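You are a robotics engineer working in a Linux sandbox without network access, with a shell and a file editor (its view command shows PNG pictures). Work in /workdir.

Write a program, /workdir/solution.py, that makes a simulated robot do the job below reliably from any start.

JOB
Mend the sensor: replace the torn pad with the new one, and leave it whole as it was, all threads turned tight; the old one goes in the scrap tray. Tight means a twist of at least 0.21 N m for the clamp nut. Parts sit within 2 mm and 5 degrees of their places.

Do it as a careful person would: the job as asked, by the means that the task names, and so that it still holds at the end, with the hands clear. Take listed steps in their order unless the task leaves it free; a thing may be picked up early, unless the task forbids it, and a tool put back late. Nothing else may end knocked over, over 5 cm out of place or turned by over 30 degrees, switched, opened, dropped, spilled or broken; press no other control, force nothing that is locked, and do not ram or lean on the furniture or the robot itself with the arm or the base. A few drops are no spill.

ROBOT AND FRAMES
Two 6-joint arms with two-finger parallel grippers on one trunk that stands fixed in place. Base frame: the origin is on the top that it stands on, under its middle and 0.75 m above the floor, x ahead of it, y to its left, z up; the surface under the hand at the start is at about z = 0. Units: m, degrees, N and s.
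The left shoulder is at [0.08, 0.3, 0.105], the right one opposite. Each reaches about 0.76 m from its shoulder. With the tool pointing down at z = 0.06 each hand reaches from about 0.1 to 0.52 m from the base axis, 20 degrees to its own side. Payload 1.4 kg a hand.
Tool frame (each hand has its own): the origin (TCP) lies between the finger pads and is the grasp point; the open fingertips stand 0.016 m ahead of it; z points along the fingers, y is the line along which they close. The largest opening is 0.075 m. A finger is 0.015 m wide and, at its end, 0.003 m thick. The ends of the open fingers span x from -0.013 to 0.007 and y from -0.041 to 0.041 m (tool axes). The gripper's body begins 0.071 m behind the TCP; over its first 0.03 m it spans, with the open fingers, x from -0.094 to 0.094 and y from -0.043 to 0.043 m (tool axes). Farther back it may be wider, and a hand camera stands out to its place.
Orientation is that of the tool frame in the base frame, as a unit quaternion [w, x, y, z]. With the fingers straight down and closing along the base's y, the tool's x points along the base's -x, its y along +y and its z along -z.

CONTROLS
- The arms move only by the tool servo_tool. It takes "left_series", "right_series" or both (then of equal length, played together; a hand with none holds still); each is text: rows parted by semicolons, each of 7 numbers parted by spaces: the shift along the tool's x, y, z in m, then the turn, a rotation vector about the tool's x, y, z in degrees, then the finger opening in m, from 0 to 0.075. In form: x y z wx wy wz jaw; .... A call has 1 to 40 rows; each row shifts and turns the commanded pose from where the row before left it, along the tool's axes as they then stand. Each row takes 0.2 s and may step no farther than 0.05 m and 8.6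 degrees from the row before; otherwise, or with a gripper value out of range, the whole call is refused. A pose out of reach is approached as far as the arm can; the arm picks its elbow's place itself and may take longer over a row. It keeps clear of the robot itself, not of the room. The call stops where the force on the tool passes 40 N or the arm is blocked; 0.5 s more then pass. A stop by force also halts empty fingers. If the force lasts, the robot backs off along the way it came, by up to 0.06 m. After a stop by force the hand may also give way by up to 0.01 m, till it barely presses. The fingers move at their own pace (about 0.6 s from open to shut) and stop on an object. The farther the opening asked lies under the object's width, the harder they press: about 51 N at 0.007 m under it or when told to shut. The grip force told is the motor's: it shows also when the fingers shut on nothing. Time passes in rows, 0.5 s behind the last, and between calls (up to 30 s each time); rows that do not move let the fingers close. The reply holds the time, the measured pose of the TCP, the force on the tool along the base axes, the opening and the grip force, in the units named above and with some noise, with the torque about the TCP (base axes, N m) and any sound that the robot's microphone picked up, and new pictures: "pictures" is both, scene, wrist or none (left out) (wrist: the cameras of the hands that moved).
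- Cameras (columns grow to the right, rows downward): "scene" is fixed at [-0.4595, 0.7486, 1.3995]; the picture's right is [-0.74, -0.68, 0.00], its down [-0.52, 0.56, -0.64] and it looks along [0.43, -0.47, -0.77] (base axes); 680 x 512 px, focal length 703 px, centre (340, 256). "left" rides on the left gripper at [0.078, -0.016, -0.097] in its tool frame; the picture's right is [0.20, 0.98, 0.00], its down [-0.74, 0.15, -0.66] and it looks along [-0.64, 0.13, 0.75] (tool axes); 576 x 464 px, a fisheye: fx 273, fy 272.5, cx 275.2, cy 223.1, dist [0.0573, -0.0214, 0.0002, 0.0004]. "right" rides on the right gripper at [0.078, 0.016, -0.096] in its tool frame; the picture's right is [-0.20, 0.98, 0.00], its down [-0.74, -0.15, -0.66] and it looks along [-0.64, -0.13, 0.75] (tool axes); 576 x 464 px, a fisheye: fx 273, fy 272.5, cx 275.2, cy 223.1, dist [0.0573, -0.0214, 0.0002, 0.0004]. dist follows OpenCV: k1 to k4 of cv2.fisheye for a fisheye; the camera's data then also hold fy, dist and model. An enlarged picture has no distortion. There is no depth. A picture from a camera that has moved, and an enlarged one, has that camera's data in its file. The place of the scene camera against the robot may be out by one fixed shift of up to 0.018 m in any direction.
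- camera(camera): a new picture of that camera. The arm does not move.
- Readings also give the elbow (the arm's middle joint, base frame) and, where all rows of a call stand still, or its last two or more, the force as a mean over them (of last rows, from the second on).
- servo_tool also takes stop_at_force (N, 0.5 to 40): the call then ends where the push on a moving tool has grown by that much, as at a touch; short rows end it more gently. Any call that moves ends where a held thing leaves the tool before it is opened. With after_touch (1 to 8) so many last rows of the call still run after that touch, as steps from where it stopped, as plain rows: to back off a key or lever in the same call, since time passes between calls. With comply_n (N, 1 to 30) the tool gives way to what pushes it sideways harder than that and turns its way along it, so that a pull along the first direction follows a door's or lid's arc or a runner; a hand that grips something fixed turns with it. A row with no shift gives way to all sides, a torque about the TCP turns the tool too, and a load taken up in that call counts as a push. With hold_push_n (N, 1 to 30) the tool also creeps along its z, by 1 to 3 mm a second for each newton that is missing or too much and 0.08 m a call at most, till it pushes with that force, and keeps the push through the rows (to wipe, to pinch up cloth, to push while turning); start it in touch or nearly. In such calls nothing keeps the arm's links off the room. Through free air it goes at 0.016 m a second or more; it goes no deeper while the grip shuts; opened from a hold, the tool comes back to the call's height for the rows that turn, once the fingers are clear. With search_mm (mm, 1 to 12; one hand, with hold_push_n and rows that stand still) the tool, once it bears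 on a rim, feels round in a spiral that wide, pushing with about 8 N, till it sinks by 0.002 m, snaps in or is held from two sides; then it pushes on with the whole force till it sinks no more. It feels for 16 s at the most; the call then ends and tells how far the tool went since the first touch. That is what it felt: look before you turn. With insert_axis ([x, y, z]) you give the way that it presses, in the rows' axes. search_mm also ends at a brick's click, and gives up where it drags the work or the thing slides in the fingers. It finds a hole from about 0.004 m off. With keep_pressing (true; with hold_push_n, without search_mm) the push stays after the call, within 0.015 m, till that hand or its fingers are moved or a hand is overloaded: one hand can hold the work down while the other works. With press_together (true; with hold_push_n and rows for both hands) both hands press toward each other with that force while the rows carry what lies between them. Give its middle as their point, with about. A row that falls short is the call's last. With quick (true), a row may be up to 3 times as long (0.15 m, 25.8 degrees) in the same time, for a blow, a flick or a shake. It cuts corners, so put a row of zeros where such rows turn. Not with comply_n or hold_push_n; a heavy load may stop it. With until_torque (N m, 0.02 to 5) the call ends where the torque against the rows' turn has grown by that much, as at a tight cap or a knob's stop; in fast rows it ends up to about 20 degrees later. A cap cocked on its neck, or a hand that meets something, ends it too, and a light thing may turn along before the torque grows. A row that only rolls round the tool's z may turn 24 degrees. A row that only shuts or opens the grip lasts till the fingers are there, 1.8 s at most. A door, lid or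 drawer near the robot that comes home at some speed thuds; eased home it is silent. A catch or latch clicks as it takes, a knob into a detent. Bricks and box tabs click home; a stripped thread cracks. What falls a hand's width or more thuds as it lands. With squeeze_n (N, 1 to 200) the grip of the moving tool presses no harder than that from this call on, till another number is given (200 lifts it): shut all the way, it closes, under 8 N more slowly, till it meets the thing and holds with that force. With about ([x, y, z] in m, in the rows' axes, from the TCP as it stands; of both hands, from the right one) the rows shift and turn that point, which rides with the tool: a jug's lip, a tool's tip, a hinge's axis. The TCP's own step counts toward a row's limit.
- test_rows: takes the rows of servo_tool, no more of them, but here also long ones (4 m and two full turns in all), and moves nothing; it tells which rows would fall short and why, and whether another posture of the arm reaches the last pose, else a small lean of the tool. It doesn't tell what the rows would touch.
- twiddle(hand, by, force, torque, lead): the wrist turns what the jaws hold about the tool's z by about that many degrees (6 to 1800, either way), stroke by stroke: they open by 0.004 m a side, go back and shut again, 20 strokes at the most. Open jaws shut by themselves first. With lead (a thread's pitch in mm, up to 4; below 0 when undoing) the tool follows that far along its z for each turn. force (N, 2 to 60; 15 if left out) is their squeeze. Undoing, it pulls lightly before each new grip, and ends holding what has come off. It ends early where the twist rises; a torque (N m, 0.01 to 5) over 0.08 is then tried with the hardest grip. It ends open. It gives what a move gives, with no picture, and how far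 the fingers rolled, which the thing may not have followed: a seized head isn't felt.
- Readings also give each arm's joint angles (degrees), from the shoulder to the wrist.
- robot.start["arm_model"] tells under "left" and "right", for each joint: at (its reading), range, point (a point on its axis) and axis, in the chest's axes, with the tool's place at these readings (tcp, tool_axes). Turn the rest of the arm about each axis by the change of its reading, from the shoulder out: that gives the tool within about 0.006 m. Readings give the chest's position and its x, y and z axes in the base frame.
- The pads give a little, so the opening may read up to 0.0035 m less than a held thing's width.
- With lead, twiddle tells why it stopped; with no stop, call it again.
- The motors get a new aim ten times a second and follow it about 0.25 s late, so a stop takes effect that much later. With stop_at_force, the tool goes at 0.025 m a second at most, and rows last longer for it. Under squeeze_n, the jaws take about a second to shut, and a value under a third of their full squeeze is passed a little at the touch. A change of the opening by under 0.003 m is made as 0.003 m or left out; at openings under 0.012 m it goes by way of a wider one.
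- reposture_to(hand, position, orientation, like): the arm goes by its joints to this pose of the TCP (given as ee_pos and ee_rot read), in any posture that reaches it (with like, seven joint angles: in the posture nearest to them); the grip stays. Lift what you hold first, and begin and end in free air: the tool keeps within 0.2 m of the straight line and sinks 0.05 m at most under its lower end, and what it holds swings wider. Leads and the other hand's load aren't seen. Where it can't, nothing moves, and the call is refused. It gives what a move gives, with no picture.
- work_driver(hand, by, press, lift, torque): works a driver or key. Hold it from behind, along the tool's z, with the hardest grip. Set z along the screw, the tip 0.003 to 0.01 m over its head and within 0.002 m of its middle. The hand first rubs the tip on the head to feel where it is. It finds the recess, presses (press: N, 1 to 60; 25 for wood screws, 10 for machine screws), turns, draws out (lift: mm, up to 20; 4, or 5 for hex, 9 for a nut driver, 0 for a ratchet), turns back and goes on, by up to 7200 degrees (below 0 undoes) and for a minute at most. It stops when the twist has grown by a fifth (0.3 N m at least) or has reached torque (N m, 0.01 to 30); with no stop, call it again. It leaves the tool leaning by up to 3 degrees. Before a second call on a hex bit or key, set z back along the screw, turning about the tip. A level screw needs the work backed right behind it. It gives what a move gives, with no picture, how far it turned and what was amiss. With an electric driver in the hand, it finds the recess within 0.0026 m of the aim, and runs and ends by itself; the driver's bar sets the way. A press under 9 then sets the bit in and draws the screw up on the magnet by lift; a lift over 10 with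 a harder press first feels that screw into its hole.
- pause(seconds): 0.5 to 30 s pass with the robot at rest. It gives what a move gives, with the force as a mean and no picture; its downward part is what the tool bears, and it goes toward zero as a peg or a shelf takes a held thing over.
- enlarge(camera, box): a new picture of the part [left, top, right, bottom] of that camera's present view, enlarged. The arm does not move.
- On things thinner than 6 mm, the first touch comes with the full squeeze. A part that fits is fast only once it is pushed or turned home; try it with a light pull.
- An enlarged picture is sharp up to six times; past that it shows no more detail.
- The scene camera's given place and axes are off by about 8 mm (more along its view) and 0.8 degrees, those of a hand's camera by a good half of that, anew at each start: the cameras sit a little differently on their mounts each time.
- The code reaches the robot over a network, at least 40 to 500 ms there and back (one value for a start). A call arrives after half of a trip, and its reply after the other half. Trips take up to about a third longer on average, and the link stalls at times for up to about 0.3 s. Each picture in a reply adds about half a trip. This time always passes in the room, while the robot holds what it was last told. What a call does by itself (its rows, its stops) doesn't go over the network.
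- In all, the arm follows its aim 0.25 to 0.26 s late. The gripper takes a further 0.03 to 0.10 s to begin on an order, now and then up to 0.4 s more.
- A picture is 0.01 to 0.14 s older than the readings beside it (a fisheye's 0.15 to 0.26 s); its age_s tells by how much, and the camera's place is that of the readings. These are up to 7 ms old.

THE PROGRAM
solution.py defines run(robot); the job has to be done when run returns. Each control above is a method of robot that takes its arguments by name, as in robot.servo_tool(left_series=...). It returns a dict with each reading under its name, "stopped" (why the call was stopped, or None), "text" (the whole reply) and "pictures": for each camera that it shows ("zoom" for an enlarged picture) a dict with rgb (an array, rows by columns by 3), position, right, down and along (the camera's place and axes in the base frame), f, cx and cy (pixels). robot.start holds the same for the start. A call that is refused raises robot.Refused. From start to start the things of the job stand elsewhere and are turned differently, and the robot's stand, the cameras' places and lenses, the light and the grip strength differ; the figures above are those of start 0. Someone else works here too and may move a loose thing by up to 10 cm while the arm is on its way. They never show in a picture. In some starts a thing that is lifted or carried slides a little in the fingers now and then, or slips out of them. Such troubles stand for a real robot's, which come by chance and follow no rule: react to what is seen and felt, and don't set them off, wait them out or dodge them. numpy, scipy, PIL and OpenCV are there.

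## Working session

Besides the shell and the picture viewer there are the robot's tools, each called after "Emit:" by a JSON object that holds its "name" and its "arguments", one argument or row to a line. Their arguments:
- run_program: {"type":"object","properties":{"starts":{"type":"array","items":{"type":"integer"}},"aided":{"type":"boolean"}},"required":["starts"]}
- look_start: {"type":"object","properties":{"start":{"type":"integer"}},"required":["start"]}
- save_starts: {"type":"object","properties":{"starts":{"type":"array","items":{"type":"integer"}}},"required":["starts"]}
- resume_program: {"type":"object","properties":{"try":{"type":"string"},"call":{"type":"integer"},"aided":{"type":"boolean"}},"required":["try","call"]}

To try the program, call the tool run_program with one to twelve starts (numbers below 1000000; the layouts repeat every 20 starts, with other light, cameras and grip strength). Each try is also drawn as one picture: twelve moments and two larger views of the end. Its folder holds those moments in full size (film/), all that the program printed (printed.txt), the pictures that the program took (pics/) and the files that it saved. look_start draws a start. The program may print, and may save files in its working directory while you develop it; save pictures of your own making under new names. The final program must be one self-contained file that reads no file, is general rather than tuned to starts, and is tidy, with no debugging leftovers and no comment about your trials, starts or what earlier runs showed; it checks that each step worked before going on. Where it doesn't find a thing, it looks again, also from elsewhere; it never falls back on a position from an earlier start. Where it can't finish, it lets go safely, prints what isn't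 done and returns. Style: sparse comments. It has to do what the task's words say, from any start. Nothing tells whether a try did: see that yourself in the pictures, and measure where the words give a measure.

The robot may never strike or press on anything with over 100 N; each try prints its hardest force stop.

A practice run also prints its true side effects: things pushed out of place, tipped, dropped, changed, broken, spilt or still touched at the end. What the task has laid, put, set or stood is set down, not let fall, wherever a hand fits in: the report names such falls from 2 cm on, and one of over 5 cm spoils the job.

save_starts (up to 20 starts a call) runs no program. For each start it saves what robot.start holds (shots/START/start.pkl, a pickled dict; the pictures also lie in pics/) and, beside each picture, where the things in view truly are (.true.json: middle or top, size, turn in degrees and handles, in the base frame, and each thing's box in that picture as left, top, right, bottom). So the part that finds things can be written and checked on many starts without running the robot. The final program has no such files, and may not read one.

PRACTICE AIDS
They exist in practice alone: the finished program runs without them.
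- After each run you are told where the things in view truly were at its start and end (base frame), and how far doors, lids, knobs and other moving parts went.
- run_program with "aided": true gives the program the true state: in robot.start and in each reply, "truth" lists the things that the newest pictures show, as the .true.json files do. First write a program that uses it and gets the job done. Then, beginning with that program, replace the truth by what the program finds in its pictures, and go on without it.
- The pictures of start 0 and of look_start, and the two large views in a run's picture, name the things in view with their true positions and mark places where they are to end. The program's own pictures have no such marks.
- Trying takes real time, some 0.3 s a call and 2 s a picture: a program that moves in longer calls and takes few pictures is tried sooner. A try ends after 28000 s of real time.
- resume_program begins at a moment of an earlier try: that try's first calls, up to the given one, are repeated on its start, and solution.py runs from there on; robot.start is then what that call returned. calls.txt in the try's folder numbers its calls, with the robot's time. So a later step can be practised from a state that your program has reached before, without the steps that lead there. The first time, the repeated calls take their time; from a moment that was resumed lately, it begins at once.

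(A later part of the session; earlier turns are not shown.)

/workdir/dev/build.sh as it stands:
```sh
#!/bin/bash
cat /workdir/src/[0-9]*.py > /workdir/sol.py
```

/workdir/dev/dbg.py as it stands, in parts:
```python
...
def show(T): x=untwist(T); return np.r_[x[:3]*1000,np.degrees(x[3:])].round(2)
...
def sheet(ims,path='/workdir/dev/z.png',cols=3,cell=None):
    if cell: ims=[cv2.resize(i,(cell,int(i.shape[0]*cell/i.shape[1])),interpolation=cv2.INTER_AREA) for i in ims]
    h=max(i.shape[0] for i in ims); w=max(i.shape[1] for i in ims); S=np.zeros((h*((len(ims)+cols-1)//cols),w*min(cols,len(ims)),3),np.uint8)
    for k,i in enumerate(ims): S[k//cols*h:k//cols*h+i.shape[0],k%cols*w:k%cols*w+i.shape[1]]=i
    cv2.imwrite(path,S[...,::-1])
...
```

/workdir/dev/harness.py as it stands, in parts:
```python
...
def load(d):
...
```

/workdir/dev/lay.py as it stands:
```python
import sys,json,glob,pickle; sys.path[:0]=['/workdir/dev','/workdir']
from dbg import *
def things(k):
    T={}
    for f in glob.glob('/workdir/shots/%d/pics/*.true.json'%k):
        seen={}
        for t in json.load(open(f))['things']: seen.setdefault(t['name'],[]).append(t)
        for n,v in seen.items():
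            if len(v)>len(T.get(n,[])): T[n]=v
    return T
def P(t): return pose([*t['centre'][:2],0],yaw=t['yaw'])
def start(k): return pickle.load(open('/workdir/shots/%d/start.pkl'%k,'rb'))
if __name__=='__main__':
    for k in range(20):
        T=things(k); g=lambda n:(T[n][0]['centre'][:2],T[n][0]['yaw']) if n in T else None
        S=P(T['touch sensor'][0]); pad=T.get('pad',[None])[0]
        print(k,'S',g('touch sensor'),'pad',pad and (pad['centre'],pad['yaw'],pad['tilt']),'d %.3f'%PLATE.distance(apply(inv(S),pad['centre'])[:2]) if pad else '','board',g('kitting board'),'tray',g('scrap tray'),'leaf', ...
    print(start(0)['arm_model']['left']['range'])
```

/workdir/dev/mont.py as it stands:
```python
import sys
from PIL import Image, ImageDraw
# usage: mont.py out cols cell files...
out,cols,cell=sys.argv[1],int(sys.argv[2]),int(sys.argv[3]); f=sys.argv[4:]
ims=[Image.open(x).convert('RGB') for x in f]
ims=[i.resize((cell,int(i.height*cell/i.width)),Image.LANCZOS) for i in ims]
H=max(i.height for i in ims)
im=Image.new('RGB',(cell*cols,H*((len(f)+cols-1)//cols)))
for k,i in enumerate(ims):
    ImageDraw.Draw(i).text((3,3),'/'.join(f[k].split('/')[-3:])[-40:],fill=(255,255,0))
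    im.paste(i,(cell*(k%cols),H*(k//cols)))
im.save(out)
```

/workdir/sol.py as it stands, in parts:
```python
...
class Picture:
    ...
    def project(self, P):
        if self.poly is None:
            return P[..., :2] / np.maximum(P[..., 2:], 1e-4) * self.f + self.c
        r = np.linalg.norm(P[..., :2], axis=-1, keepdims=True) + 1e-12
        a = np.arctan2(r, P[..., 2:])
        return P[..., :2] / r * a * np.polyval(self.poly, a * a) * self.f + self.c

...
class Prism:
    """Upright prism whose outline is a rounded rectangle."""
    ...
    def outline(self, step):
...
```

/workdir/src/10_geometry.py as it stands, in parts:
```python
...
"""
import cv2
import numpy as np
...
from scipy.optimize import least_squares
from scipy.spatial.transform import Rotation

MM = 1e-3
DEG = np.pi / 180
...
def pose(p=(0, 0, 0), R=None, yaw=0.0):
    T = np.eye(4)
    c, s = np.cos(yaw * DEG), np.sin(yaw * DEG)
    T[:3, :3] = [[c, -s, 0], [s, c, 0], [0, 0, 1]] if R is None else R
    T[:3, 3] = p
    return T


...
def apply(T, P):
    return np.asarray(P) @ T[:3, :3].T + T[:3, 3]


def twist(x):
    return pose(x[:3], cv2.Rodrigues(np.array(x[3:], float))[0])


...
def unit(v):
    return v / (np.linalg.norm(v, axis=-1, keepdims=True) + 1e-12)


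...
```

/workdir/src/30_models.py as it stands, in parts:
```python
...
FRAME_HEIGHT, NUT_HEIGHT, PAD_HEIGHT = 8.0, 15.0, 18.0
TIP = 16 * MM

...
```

```bash
cd /workdir; cut -c1-150 runs/012_start1/out.txt | awk 'NR<22 || !/back|turn/' ; cd runs/012_start1; python3 ../../dev/mont.py ../../dev/z.png 3 576 pad0.png pad80.png pad-80.png pocket80.png pocket0.png pocket-80.png
```

```text
fingers 0.9882352941176471
sight q 0.96 419 innov [-10.15   6.82   2.64  -0.61   2.41  -1.95]
snap pad0 6
snap pad80 8
snap pad-80 10
[-115, -110, -105, -100, -95, -90, -85, -80, -75, -70, -65, -60, -55, -50, -45, -40, -35, -30, -25, -20, -15, -10, -5, 0, 5, 10, 15, 20, 25, 30, 35, 4
sight q 0.93 428 innov [ 3.   -0.91 -0.81 -0.3   0.11  1.05]
sight q 0.92 316 innov [-1.5  -0.81 -0.59  0.23 -0.11 -1.34]
sight q 0.98 363 innov [ 3.05  2.68  2.25  0.25 -0.71 -0.17]
turn 230 t44.1 xyz [-2.7 -1.9 78.5] tilt 1.2 w 27.2 g 27.0 F [ 0.7 -2.5  1.1] M [-0.09 -0.26 -0.03] 
  back t49.9 xyz [-1.4  1.8 78.2] tilt 0.4 w 46.1 g 0.1 F [ 0.9 -2.6 -0.1] M [ 0.    0.06 -0.01] 
turn 460 t55.7 xyz [-2.5 -0.2 77.9] tilt 0.6 w 26.7 g 17.7 F [ 1.8 -2.7  0.5] M [-0.14 -0.24 -0.06] 
  back t61.3 xyz [-2.1  1.7 78.6] tilt 0.5 w 45.8 g 0.2 F [ 1.2 -3.5  0.8] M [0.01 0.05 0.05] 
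turn 690 t67.1 xyz [-2.2  0.5 78.8] tilt 0.4 w 27.0 g 21.8 F [ 1.5 -2.2  0.5] M [-0.08 -0.26 -0.05] 
  back t72.9 xyz [-3.1  3.1 79.7] tilt 0.6 w 46.1 g 0.0 F [ 1.6 -3.8  0.8] M [0.   0.07 0.02] 
turn 920 t78.6 xyz [-2.   0.7 79.2] tilt 0.5 w 26.9 g 21.0 F [-0.8 -0.4  0.1] M [-0.12 -0.17 -0.08] 
  back t84.2 xyz [-3.1  3.2 79.7] tilt 0.5 w 45.9 g 0.0 F [ 1.4 -2.5  0.2] M [-0.02  0.05  0.03] 
turn 1150 t90.2 xyz [-2.1  0.6 79.9] tilt 0.4 w 26.6 g 20.8 F [ 2.  -3.6  0.6] M [-0.03 -0.23 -0.05] 
  back t96.2 xyz [-1.6  2.2 81.5] tilt 0.3 w 45.6 g 0.0 F [ 2.1 -2.8  0.7] M [0.01 0.05 0.04] 
turn 1380 t101.8 xyz [-2.9 -0.5 80.9] tilt 0.5 w 27.2 g 22.0 F [ 2.4 -2.  -0.4] M [-0.14 -0.21 -0.02] 
  back t107.4 xyz [-4.   3.9 80.6] tilt 0.7 w 46.1 g 0.1 F [ 0.8 -3.6  1.4] M [0.04 0.07 0.04] 
  pull t137.6 xyz [-1.8  2.1 83.6] tilt 0.3 w 26.9 g 20.8 F [ -2.3  -0.9 -15. ] M [-0.02  0.05 -0.04] 
  pull t151.1 xyz [-3.   1.4 87.7] tilt 0.3 w 26.6 g 20.9 F [ 0.2  0.7 -2.8] M [-0.06 -0.01 -0.04] 
park t158.5 xyz [ 0.1  0.1 26.3] tilt 0.2 w 26.6 g 21.3 F [-0.3  0.5  1.1] M [0.04 0.02 0.03] 
park t159.5 xyz [ 0.6  0.7 24.9] tilt 0.2 w 26.6 g 20.5 F [-0.8 -0.5  0.3] M [ 0.04  0.03 -0.01] 
park t160.5 xyz [ 1.6  0.  23.6] tilt 0.2 w 26.6 g 21.0 F [0.1 0.5 1.9] M [0.03 0.02 0.02] 
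park t161.5 xyz [ 1.1  0.2 22.2] tilt 0.2 w 26.6 g 21.1 F [ 0.6 -1.9  0.9] M [0.   0.03 0.  ] 
park t162.5 xyz [ 0.5  0.5 21.5] tilt 0.2 w 26.6 g 21.4 F [ 2.2 -1.8  7.2] M [ 0.04 -0.1   0.01] 
park t163.5 xyz [ 0.3  0.5 21.2] tilt 0.3 w 26.6 g 21.5 F [ 2.6 -0.8 12.7] M [ 0.03 -0.11  0.03] 
[('clamp frame', [0.266, 0.044, 0.052], -73.0, 0), ('clamp nut', [0.204, 0.199, 0.008], -17.0, 0), ('clamp nut', [0.279, 0.0, 0.063], -73.0, 0), ('tor
snap nut 78
[-115, -110, -105, -100, -95, -90, -85, -80, -75, -70, -65, -60, -55, -50, -45, -40, -35, -30, -25, -20, -15, -10, -5, 0, 5, 10, 15, 20, 25, 30, 35, 4
sight q 0.87 309 innov [-0.79 -3.68 -1.84 -0.76  0.2   0.7 ]
sight q 0.94 376 innov [-0.94  2.21  1.69  0.33 -0.41 -1.31]
sight q 0.98 302 innov [ 2.81  3.47  0.54  0.18 -0.82 -0.2 ]
  pull t288.6 xyz [-0.7 -0.5 83.3] tilt 0.1 w 27.2 g 21.6 F [ -3.8   3.1 -12.5] M [-0.07  0.08 -0.05] 
  pull t302.3 xyz [-1.7  0.3 87.5] tilt 0.4 w 26.7 g 21.8 F [ 0.8 -0.5 -3.1] M [-0.05  0.01 -0.04] 
park t309.7 xyz [ 0.1  1.1 25.9] tilt 0.2 w 26.7 g 21.6 F [-1.1 -0.6  0.6] M [0.02 0.03 0.01] 
park t310.7 xyz [-0.2  1.1 24.8] tilt 0.2 w 26.7 g 21.3 F [ 0.9 -0.6 -0.2] M [0.02 0.01 0.06] 
park t311.8 xyz [ 0.9  0.6 23.7] tilt 0.2 w 26.7 g 21.4 F [-1.1 -0.5  1.2] M [0.03 0.02 0.02] 
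park t312.8 xyz [ 0.2  0.4 22.7] tilt 0.3 w 26.7 g 21.2 F [ 0.9 -0.2  5.9] M [-0.01  0.03  0.01] 
park t313.8 xyz [ 0.2  0.7 22.3] tilt 0.3 w 26.7 g 21.5 F [ 2.8 -0.1 12.1] M [-0.02 -0.01  0.03] 
park t314.8 xyz [ 0.1  1.  21.5] tilt 0.3 w 26.7 g 21.6 F [ 2.1 -0.2 15.4] M [-0.01 -0.07  0.08] 
[('clamp frame', [0.266, 0.044, 0.052], -73.0, 0), ('clamp nut', [0.204, 0.199, 0.008], -17.0, 0), ('clamp nut', [0.202, 0.258, 0.008], -9.0, 0), ('to
sight q 0.94 289 innov [-1.6  -2.62 -1.61 -0.09  1.38 -0.02]
snap nonuts 147
sight q 0.89 253 innov [-0.04 -0.2   0.13  0.11  0.32  0.32]
before frame 155
frame t333.4 xyz [-0.1  1.  63.7] tilt 0.2 w 53.5 g 35.0 F [-1.9  1.7 -0.2] M [0.03 0.02 0.03] 
up t335.6 xyz [ 1.  -0.1 81.3] tilt 0.3 w 53.5 g 35.0 F [ 0.6 -0.8 -3.3] M [ 0.02 -0.02  0.01] 
snap frameup 158
snap frameup2 160
park t343.6 xyz [ 0.6  1.3 20.3] tilt 0.2 w 53.5 g 35.2 F [ 0.  -0.8  0.5] M [0.06 0.07 0.01] 
park t344.6 xyz [ 0.5  1.5 18.7] tilt 0.2 w 53.5 g 34.7 F [ 0.4 -0.2  1. ] M [0.03 0.06 0.03] 
park t345.6 xyz [ 0.8  1.  17.5] tilt 0.2 w 53.5 g 35.1 F [ 0.1 -0.7  0.3] M [0.05 0.03 0.01] 
park t346.6 xyz [ 0.4  1.6 16.2] tilt 0.3 w 53.5 g 34.9 F [ 1.1 -1.1  0.7] M [0.02 0.08 0.01] 
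park t347.6 xyz [ 0.6  1.2 15. ] tilt 0.3 w 53.5 g 35.4 F [ 0.4 -0.1  0.9] M [0.09 0.06 0.02] 
park t348.6 xyz [-0.5  1.6 14. ] tilt 0.2 w 53.5 g 34.8 F [ 0.7 -0.6  6.2] M [ 0.11  0.19 -0.01] 
park t349.6 xyz [-0.6  1.6 13.9] tilt 0.2 w 53.5 g 34.9 F [ 1.  -0.6  9.3] M [ 0.22  0.14 -0.06] 
[('clamp frame', [0.264, 0.367, 0.004], 0.0, 0), ('clamp nut', [0.204, 0.199, 0.008], -17.0, 0), ('clamp nut', [0.202, 0.258, 0.008], -9.0, 0), ('torn
snap frame 173
snap bare80 175
snap oldpad80 176
snap bare0 178
snap oldpad0 179
snap bare-80 181
snap oldpad-80 182
before pad 190
pad t376.7 xyz [ 0.7 -0.5 69.2] tilt 0.2 w 28.8 g 11.5 F [-0.9  2.1 -1. ] M [-0.06 -0.06 -0.01] 
snap padheld 192
up t379.0 xyz [ 0.8 -1.  84.3] tilt 0.1 w 28.8 g 11.6 F [ 1.3 -1.8 -1.6] M [-0.01 -0.04 -0.03] 
snap padup 194
park t386.6 xyz [-2.   2.4 34.7] tilt 0.7 w 29.7 g 13.6 F [ 2.   1.6 21.1] M [-0.25 -0.26  0.02] 
park t388.1 xyz [-2.7  3.  34. ] tilt 0.8 w 30.0 g 12.2 F [ 3.   1.3 23.4] M [-0.35 -0.37  0.06] 
[('clamp frame', [0.264, 0.367, 0.004], 0.0, 0), ('clamp nut', [0.204, 0.199, 0.008], -17.0, 0), ('clamp nut', [0.202, 0.258, 0.008], -9.0, 0), ('torn
snap empty80 204
snap pocket80 205
snap empty0 207
snap pocket0 208
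snap empty-80 210
snap pocket-80 211
real 411 s
```

View /workdir/dev/z.png

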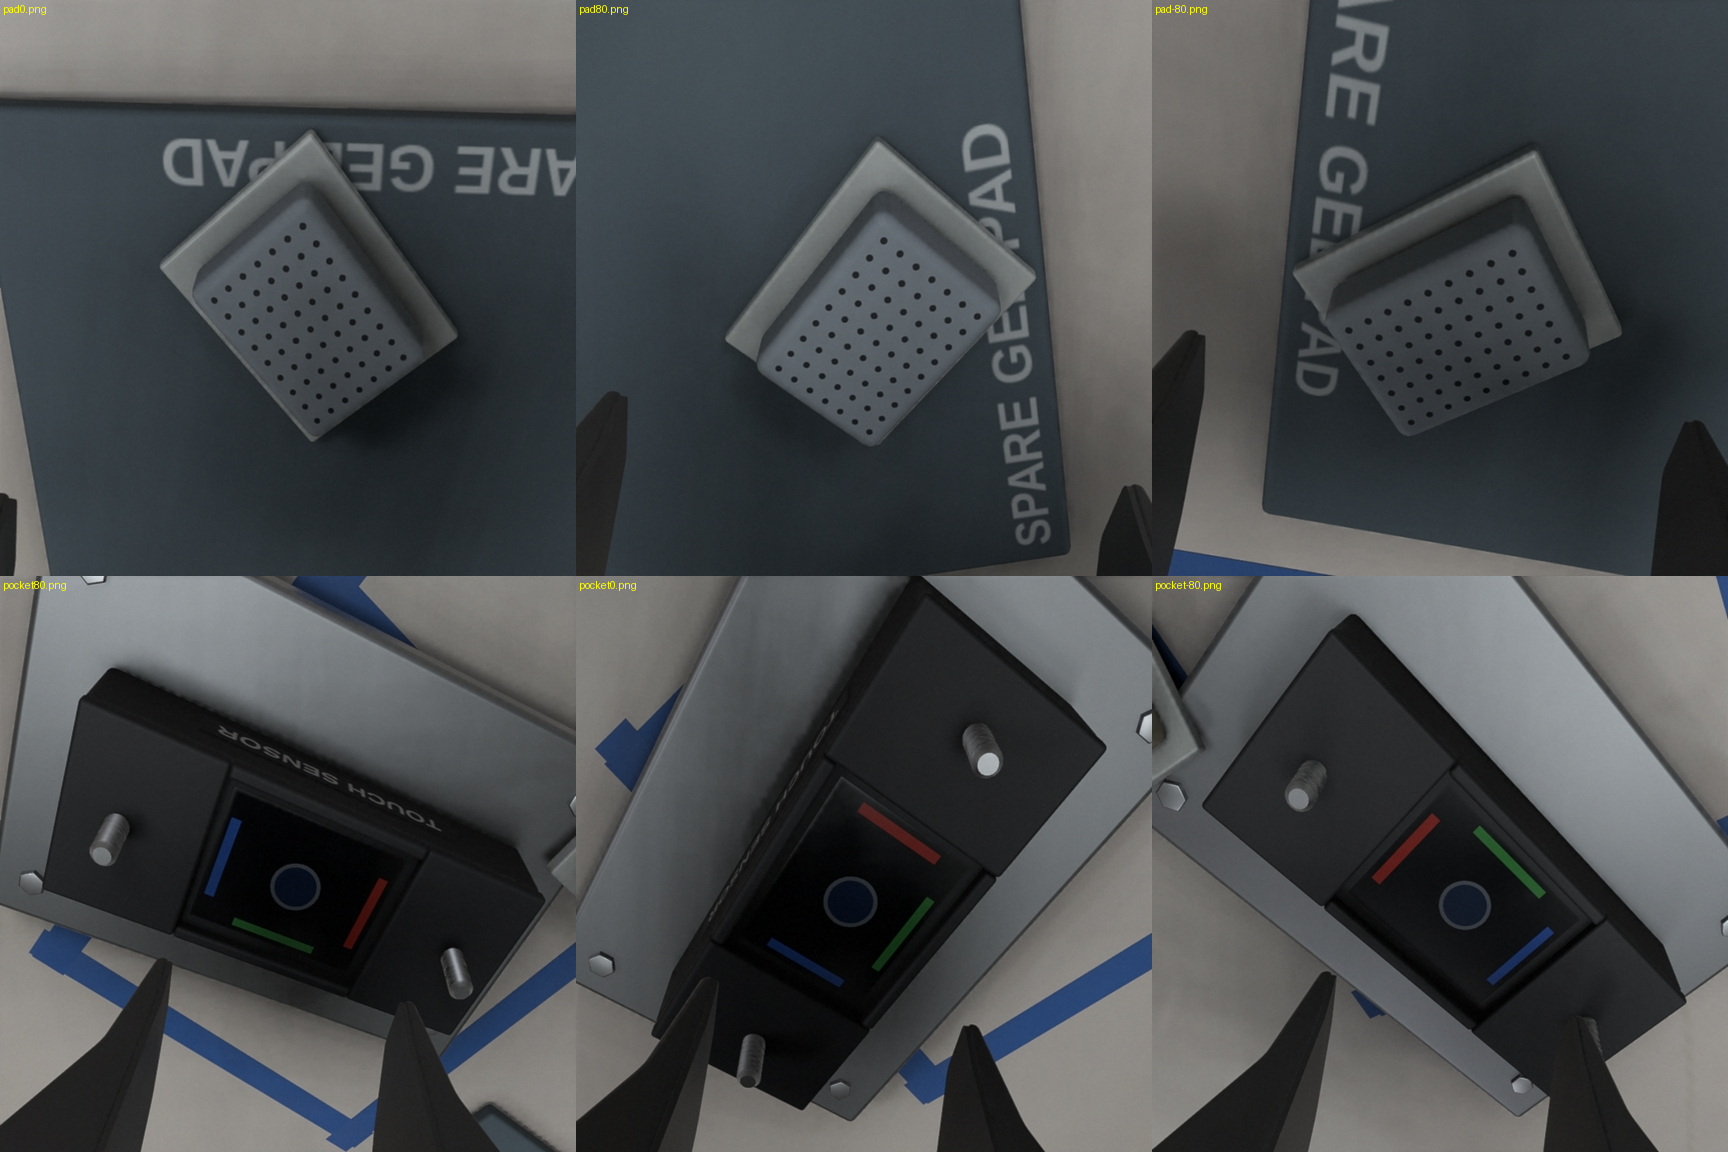

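```bash
cd /workdir/runs/012_start1; python3 ../../dev/mont.py ../../dev/z.png 4 480 nonuts.png frameup.png frameup2.png frame.png nut.png oldpad80.png padheld.png padup.png; cd /workdir; python3 - <<'E'
import sys; sys.path[:0]=['dev','.']
import harness,glob,json
from lay import things
seen={}
for n,kw,r in harness.load('runs/012_start1'):
    for t in r.get('truth',[]): seen.setdefault(t['name'],t)
for n,t in seen.items(): print(n,t.get('centre'),t.get('size'),t.get('yaw'))
names={}
for k in range(20):
    for n,v in things(k).items(): names.setdefault(n,[]).append((k,v[0].get('centre')))
for n,v in names.items():
    if n not in('touch sensor','pad','clamp frame','clamp nut','torn pad','scrap','kitting board','scrap tray','leaflet'): print(n,len(v),v[:4])
E
```

```text
touch sensor [0.265, 0.044, 0.032] [0.16, 0.11, 0.064] -73.0
pad [0.337, 0.244, 0.017] [0.05, 0.04, 0.018] 40.0
clamp frame [0.265, 0.044, 0.052] [0.12, 0.054, 0.008] -73.0
clamp nut [0.252, 0.087, 0.063] [0.028, 0.028, 0.015] -73.0
torn pad [0.265, 0.044, 0.052] [0.05, 0.04, 0.018] -73.0
scrap None [0.134, 0.104] -106.0
kitting board [0.373, 0.248, 0.004] [0.14, 0.14, 0.008] -90.0
scrap tray [0.369, -0.233, 0.013] [0.14, 0.11, 0.025] -106.0
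small white box [0.531, 0.401, 0.034] [0.068, 0.068, 0.068] -90.0
leaflet [0.565, 0.089, 0.133] [0.42, 0.193, 0.265] -91.0
violet test lamp [0.486, -0.536, 0.042] [0.072, 0.122, 0.083] 142.0
test lamp switch [0.467, -0.561, 0.03] None None
tracker power switch [0.495, -0.7, 0.051] None None
mailer box lid [0.79, -0.097, 0.075] None None
table scale tare button [0.244, 0.67, 0.019] None None
table scale [0.33, 0.725, 0.009] [0.17, 0.22, 0.018] -90.0
small white box 20 [(0, [0.481, 0.451, 0.034]), (1, [0.531, 0.401, 0.034]), (2, [0.481, 0.501, 0.034]), (3, [0.531, 0.451, 0.034])]
violet test lamp 20 [(0, [0.436, -0.486, 0.042]), (1, [0.486, -0.536, 0.042]), (2, [0.436, -0.436, 0.042]), (3, [0.486, -0.486, 0.042])]
test lamp switch 20 [(0, [0.417, -0.511, 0.03]), (1, [0.467, -0.561, 0.03]), (2, [0.417, -0.461, 0.03]), (3, [0.467, -0.511, 0.03])]
tracker power switch 13 [(0, [0.445, -0.65, 0.051]), (1, [0.495, -0.7, 0.051]), (2, [0.445, -0.6, 0.051]), (3, [0.495, -0.65, 0.051])]
blue marker box 8 [(0, [0.665, -0.57, 0.034]), (2, [0.665, -0.52, 0.034]), (5, [0.665, -0.62, 0.034]), (10, [0.665, -0.57, 0.034])]
log key 8 [(0, [0.445, -0.7, 0.048]), (2, [0.445, -0.65, 0.048]), (3, [0.495, -0.7, 0.048]), (4, [0.495, -0.7, 0.048])]
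mailer box lid 12 [(1, [0.79, -0.097, 0.075]), (5, [0.74, -0.097, 0.075]), (6, [0.79, -0.147, 0.075]), (7, [0.74, -0.147, 0.075])]
grey lead 2 [(4, [0.126, -0.594, 0.011]), (14, [0.126, -0.594, 0.011])]
table scale tare button 5 [(6, [0.244, 0.62, 0.019]), (8, [0.244, 0.62, 0.019]), (13, [0.244, 0.57, 0.019]), (16, [0.244, 0.62, 0.019])]
table scale 7 [(6, [0.33, 0.675, 0.009]), (7, [0.28, 0.675, 0.009]), (8, [0.33, 0.675, 0.009]), (9, [0.28, 0.675, 0.009])]
large mailer box 2 [(7, [0.772, -0.148, 0.041]), (9, [0.772, -0.148, 0.041])]
```

View /workdir/dev/z.png

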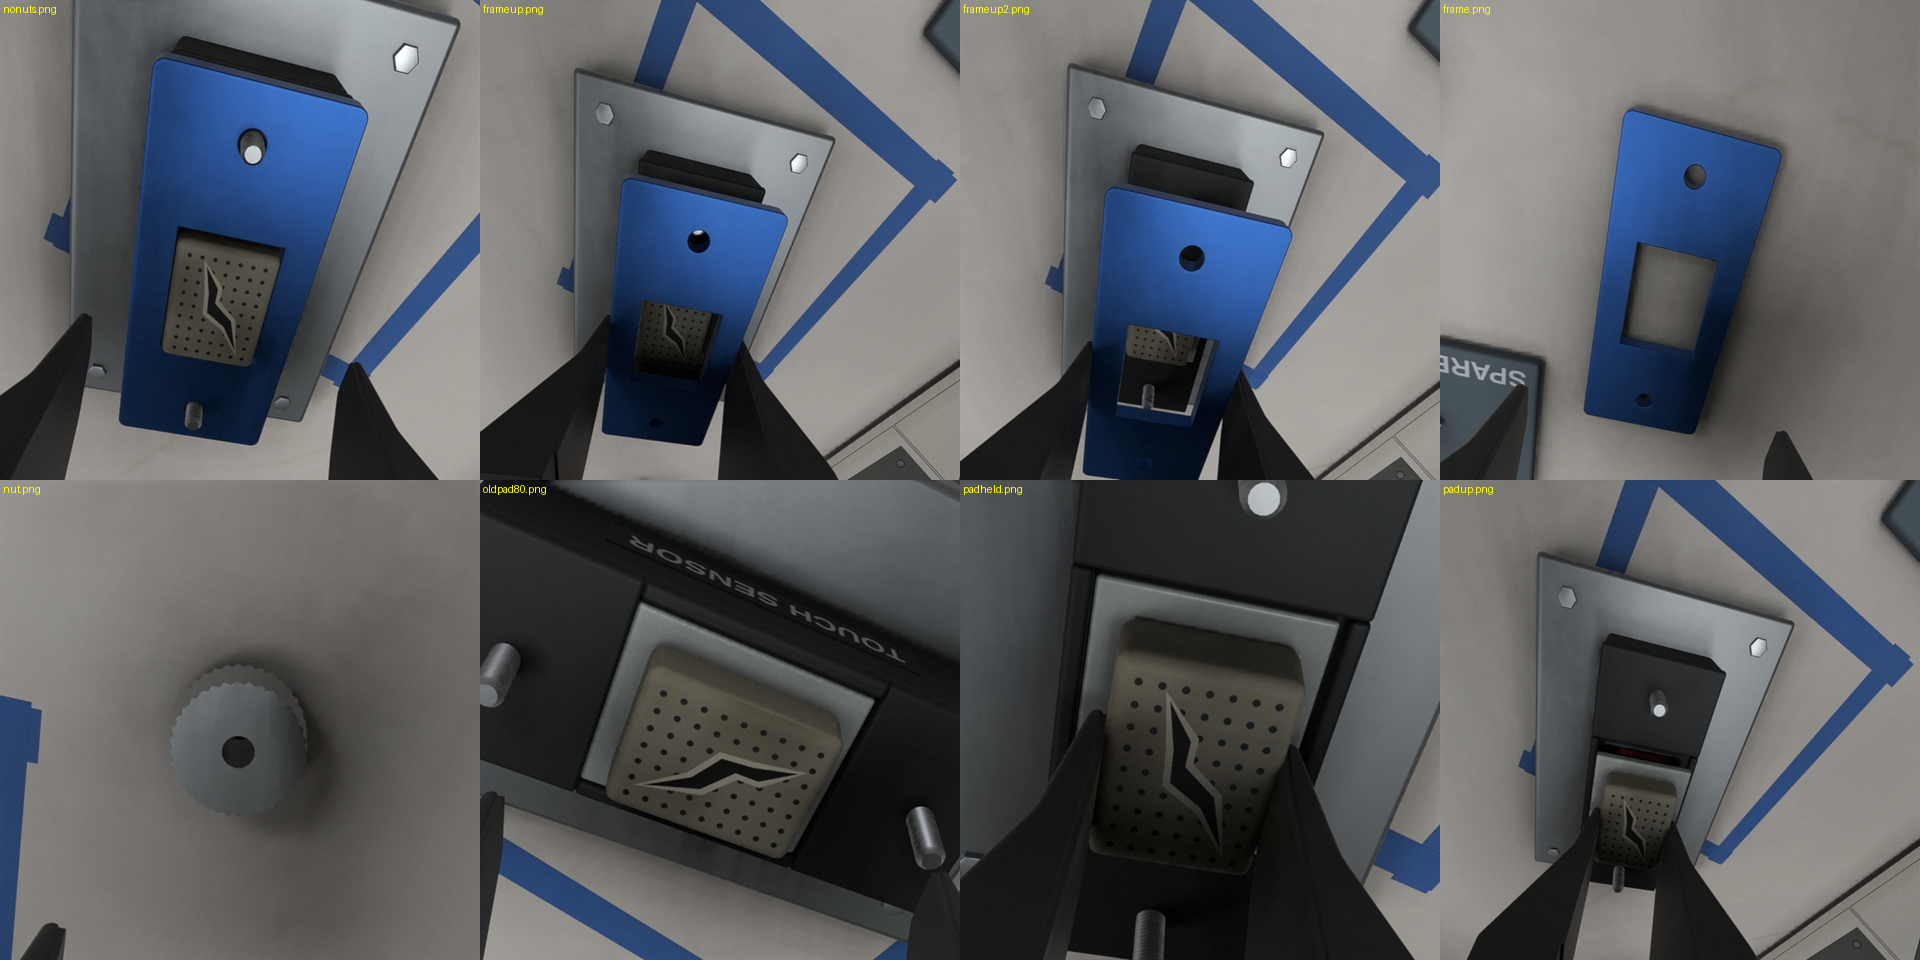

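```bash
cd /workdir; cat > src/35_search.py <<'E'
# ---------------------------------------------------------------- finding the parts

def on_plane(picture, uv, height):
    """Where pixels of an enlarged picture lie on a level plane."""
    rays = np.c_[(uv - picture.c) / picture.f, np.ones(len(uv))] @ picture.pose[:3, :3].T
    eye = picture.pose[:3, 3]
    return eye[:2] + rays[:, :2] * (height - eye[2]) / np.minimum(rays[:, 2:], -0.2)


def dark_dots(picture, radius):
    shade = np.log(picture.rgb.mean(-1) + 12)
    fine = cv2.GaussianBlur(shade, (0, 0), max(radius * 0.7, 0.8))
    xx, yy, xy = (cv2.Sobel(fine, -1, *order, ksize=3) for order in ((2, 0), (0, 2), (1, 1)))
    pit = ((xx + yy) / 2 - np.hypot((xx - yy) / 2, xy)) * max(radius, 1.2) ** 2
    reach = np.ones((2 * int(2 * radius) + 1,) * 2, np.uint8)
    found = (pit == cv2.dilate(pit, reach)) & (pit > 0.08) & (picture.blocked == 0)
    v, u = np.nonzero(found[1:-1, 1:-1])
    keep = np.argsort(-pit[v + 1, u + 1])[:400]
    v, u = v[keep] + 1, u[keep] + 1
    du, dv = ((a - b) / (2 * (a + b - 2 * pit[v, u]) - 1e-9)
              for a, b in ((pit[v, u - 1], pit[v, u + 1]), (pit[v - 1, u], pit[v + 1, u])))
    return np.c_[u + du, v + dv]


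def lattices(xy):
    """Groups of points on a square grid, each as {(column, row): index}."""
    tree, taken = cKDTree(xy), set()
    for seed in range(len(xy)):
        steps = xy[tree.query(xy[seed], 5)[1][1:]] - xy[seed]
        across = steps[np.argmax(np.linalg.det([[steps[0], s] for s in unit(steps)]))]
        basis = np.array([steps[0], across])
        if seed in taken or not 0.5 < np.linalg.det(basis) / (DOT_PITCH * MM) ** 2 < 1.8:
            continue
        if abs(np.prod(unit(basis), 0).sum()) > 0.45:
            continue
        grid, queue = {(0, 0): seed}, [((0, 0), basis)]
        for at, basis in queue:
            for axis, way in ((0, 1), (0, -1), (1, 1), (1, -1)):
                cell = (at[0] + way * (axis == 0), at[1] + way * (axis == 1))
                miss, i = tree.query(xy[grid[at]] + way * basis[axis])
                if cell not in grid and miss < 0.2 * DOT_PITCH * MM and i not in grid.values():
                    grid[cell], local = i, basis.copy()
                    local[axis] = (basis[axis] + way * (xy[i] - xy[grid[at]])) / 2
                    queue.append((cell, local))
        if len(grid) >= 24:
            taken.update(grid.values())
            yield grid


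def pads_in(picture, height, near=None):
    """Poses, in the camera's frame, of the pads whose dots show, each with the number of dots.

    A grid that is partly hidden counts only if near, an expected pose, tells which part it is.
    """
    depth = (height - picture.pose[2, 3]) / min(picture.pose[2, 2], -0.5)
    uv = dark_dots(picture, DOT_RADIUS * MM * picture.f[0] / depth)
    found = []
    for grid in lattices(on_plane(picture, uv, height)) if len(uv) >= 24 else ():
        cells, seen = np.array(list(grid)), (uv[list(grid.values())] - picture.c) / picture.f
        options = []
        for ij in (cells, cells[:, ::-1] * [1, -1]):
            ij = ij - ij.min(0)
            spare = np.array(DOTS) - 1 - ij.max(0)
            if spare.min() < 0 or (spare.any() and near is None):
                continue
            P = np.c_[(ij - (np.array(DOTS) - 1) / 2) * DOT_PITCH, np.full(len(ij), PAD_HEIGHT)] * MM
            _, turns, shifts, errors = cv2.solvePnPGeneric(P - [0, 0, PAD_HEIGHT * MM], seen, np.eye(3), None, flags=cv2.SOLVEPNP_IPPE)
            T = max((twist(np.r_[t.ravel(), r.ravel()]) for r, t in zip(turns, shifts)), key=lambda T: (picture.pose @ T)[2, 2])
            T = T @ pose((0, 0, -PAD_HEIGHT * MM))
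            fit = least_squares(lambda x: (picture.project(apply(T @ twist(x), P)) - seen * picture.f - picture.c).ravel(),
                                np.zeros(6), loss='cauchy', f_scale=0.7, x_scale=[MM] * 3 + [DEG] * 3)
            options += [T @ twist(fit.x) @ pose(np.array([-i, -j, 0]) * DOT_PITCH * MM) for i, j in np.ndindex(*spare + 1)]
        if options:
            found.append((min(options, key=lambda T: 0 if near is None else np.linalg.norm((T - near)[:3, 3])), len(grid)))
    return found


E
sed -i 's/^from scipy.spatial.transform/from scipy.spatial import cKDTree\n&/' src/10_geometry.py
sed -i 's/^TIP = 16 \* MM/DOTS, DOT_PITCH, DOT_RADIUS = (9, 7), 4.0, 0.65\n&/' src/30_models.py; dev/build.sh
cat > dev/t_pad.py <<'E'
import sys,time; sys.path[:0]=['/workdir/dev','/workdir']
from dbg import *; import harness
L=harness.load('/workdir/runs/012_start1'); ims=[]
for n,h in((6,.026),(8,.026),(10,.026),(147,.061),(175,.061),(176,.061),(178,.061),(179,.061),(182,.061),(192,.061),(194,.077),(3+1,.061)):
    pic=Picture(L[n][2]['pictures']['zoom']); t=time.time(); F=pads_in(pic,h); 
    im=pic.rgb.astype(np.uint8).copy()
    depth = (h - pic.pose[2, 3]) / min(pic.pose[2, 2], -0.5)
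    for u in dark_dots(pic,DOT_RADIUS*MM*pic.f[0]/depth): cv2.circle(im,tuple(u.round().astype(int).tolist()),1,(255,0,0),-1)
    for T,c in F:
        print(n,c,show(pic.pose@T),'%.2f'%(time.time()-t))
        for pr,zs in((Prism(50,40,0,0,4),(0,4)),(Prism(40,30,3,4,18),(18,))):
            for z in zs:
                xy=pr.outline(.002)[0]
                for u in pic.project(apply(T,np.c_[xy,0*xy[:,0]+z*MM])): cv2.circle(im,tuple(u.round().astype(int).tolist()),1,(0,255,0),-1)
    ims.append(im)
sheet(ims,cols=4,cell=480)
E
python3 dev/t_pad.py
```

```text
(no output)
```

View /workdir/dev/z.png

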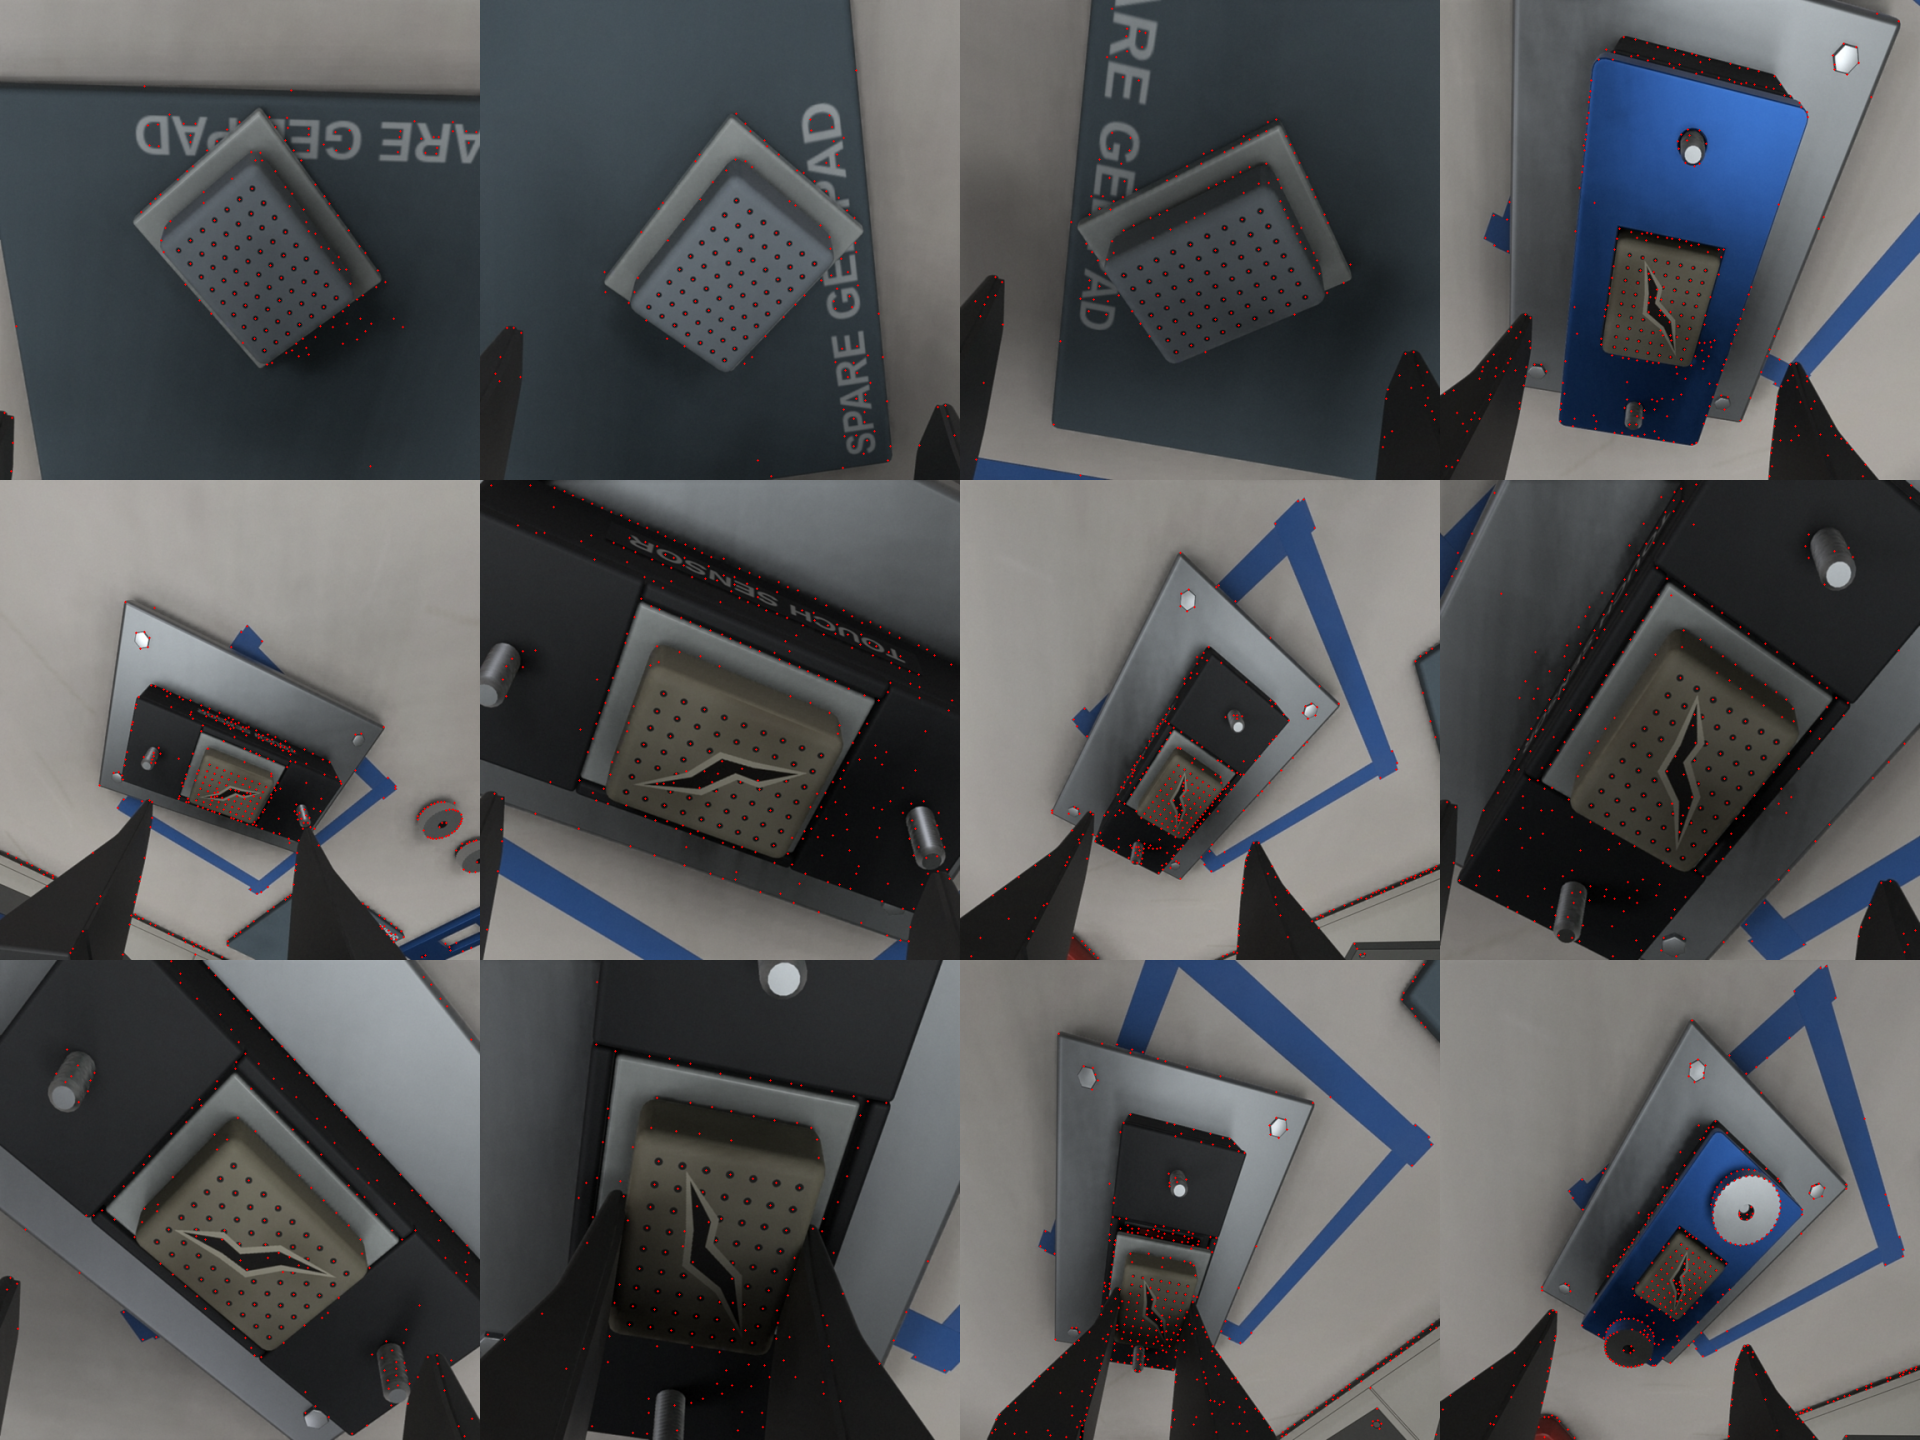

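```bash
cd /workdir; python3 - <<'E'
p='/workdir/src/35_search.py'; s=open(p).read()
a=s.index('def dark_dots'); b=s.index('def lattices')
s=s[:a]+'''def dark_dots(picture, radius):
    """Centres of the spots that are darker than all of a ring around them."""
    shade = cv2.GaussianBlur(np.log(picture.rgb.mean(-1) + 15), (0, 0), max(radius * 0.5, 0.7))
    ring = np.zeros((41, 41), np.uint8)
    cv2.circle(ring, (20, 20), int(np.clip(2.2 * radius + 0.5, 3, 20)), 1)
    pit = cv2.filter2D(shade, -1, ring / ring.sum()) - shade
    found = (pit == cv2.dilate(pit, np.ones((2 * int(1.5 * radius) + 3,) * 2))) & (picture.blocked == 0)
    found &= cv2.erode(shade, ring) - shade > np.maximum(0.45 * pit, 0.05)
    v, u = np.array(np.nonzero(found[1:-1, 1:-1])) + 1
    du, dv = ((a - b) / (2 * (a + b - 2 * pit[v, u]) - 1e-9)
              for a, b in ((pit[v, u - 1], pit[v, u + 1]), (pit[v - 1, u], pit[v + 1, u])))
    return np.c_[u + du, v + dv]


'''+s[b:]
s=s.replace('''            taken.update(grid.values())
            yield grid
''','''            taken.update(grid.values())
            counts = [Counter(cell[axis] for cell in grid) for axis in (0, 1)]
            yield {cell: i for cell, i in grid.items() if min(counts[0][cell[0]], counts[1][cell[1]]) > 2}
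''')
open(p,'w').write(s)
E
sed -i 's/^import cv2/from collections import Counter\n\nimport cv2/' src/10_geometry.py; dev/build.sh; python3 dev/t_pad.py
```

```text
6 63 [338.37 250.15  -6.66  12.46  -1.05  38.9 ] 0.06
8 63 [340.66 251.87  -8.75  -2.62  -5.78  35.86] 0.05
10 63 [333.92 241.62  -3.48   6.88   6.21  34.67] 0.05
147 54 [271.98  37.14  25.18  -6.02  -3.97 -75.97] 0.05
175 52 [270.61  52.25  34.01   9.64   4.28 106.26] 0.06
176 53 [270.77  52.09  33.29   9.66   4.22 106.1 ] 0.05
178 53 [271.93  42.09  29.18  -8.29   0.73 -77.63] 0.05
179 53 [271.78  41.69  29.35   0.8    8.73 102.3 ] 0.05
182 53 [267.2   44.74  31.96   3.32  -6.61 -73.59] 0.05
192 53 [273.48  35.52  25.41  -6.59  -3.92 -76.02] 0.07
194 53 [273.31  35.    40.96  -7.04  -4.05 -76.23] 0.05
4 53 [272.85  44.23  30.18  -7.84   1.64 -77.04] 0.04
```

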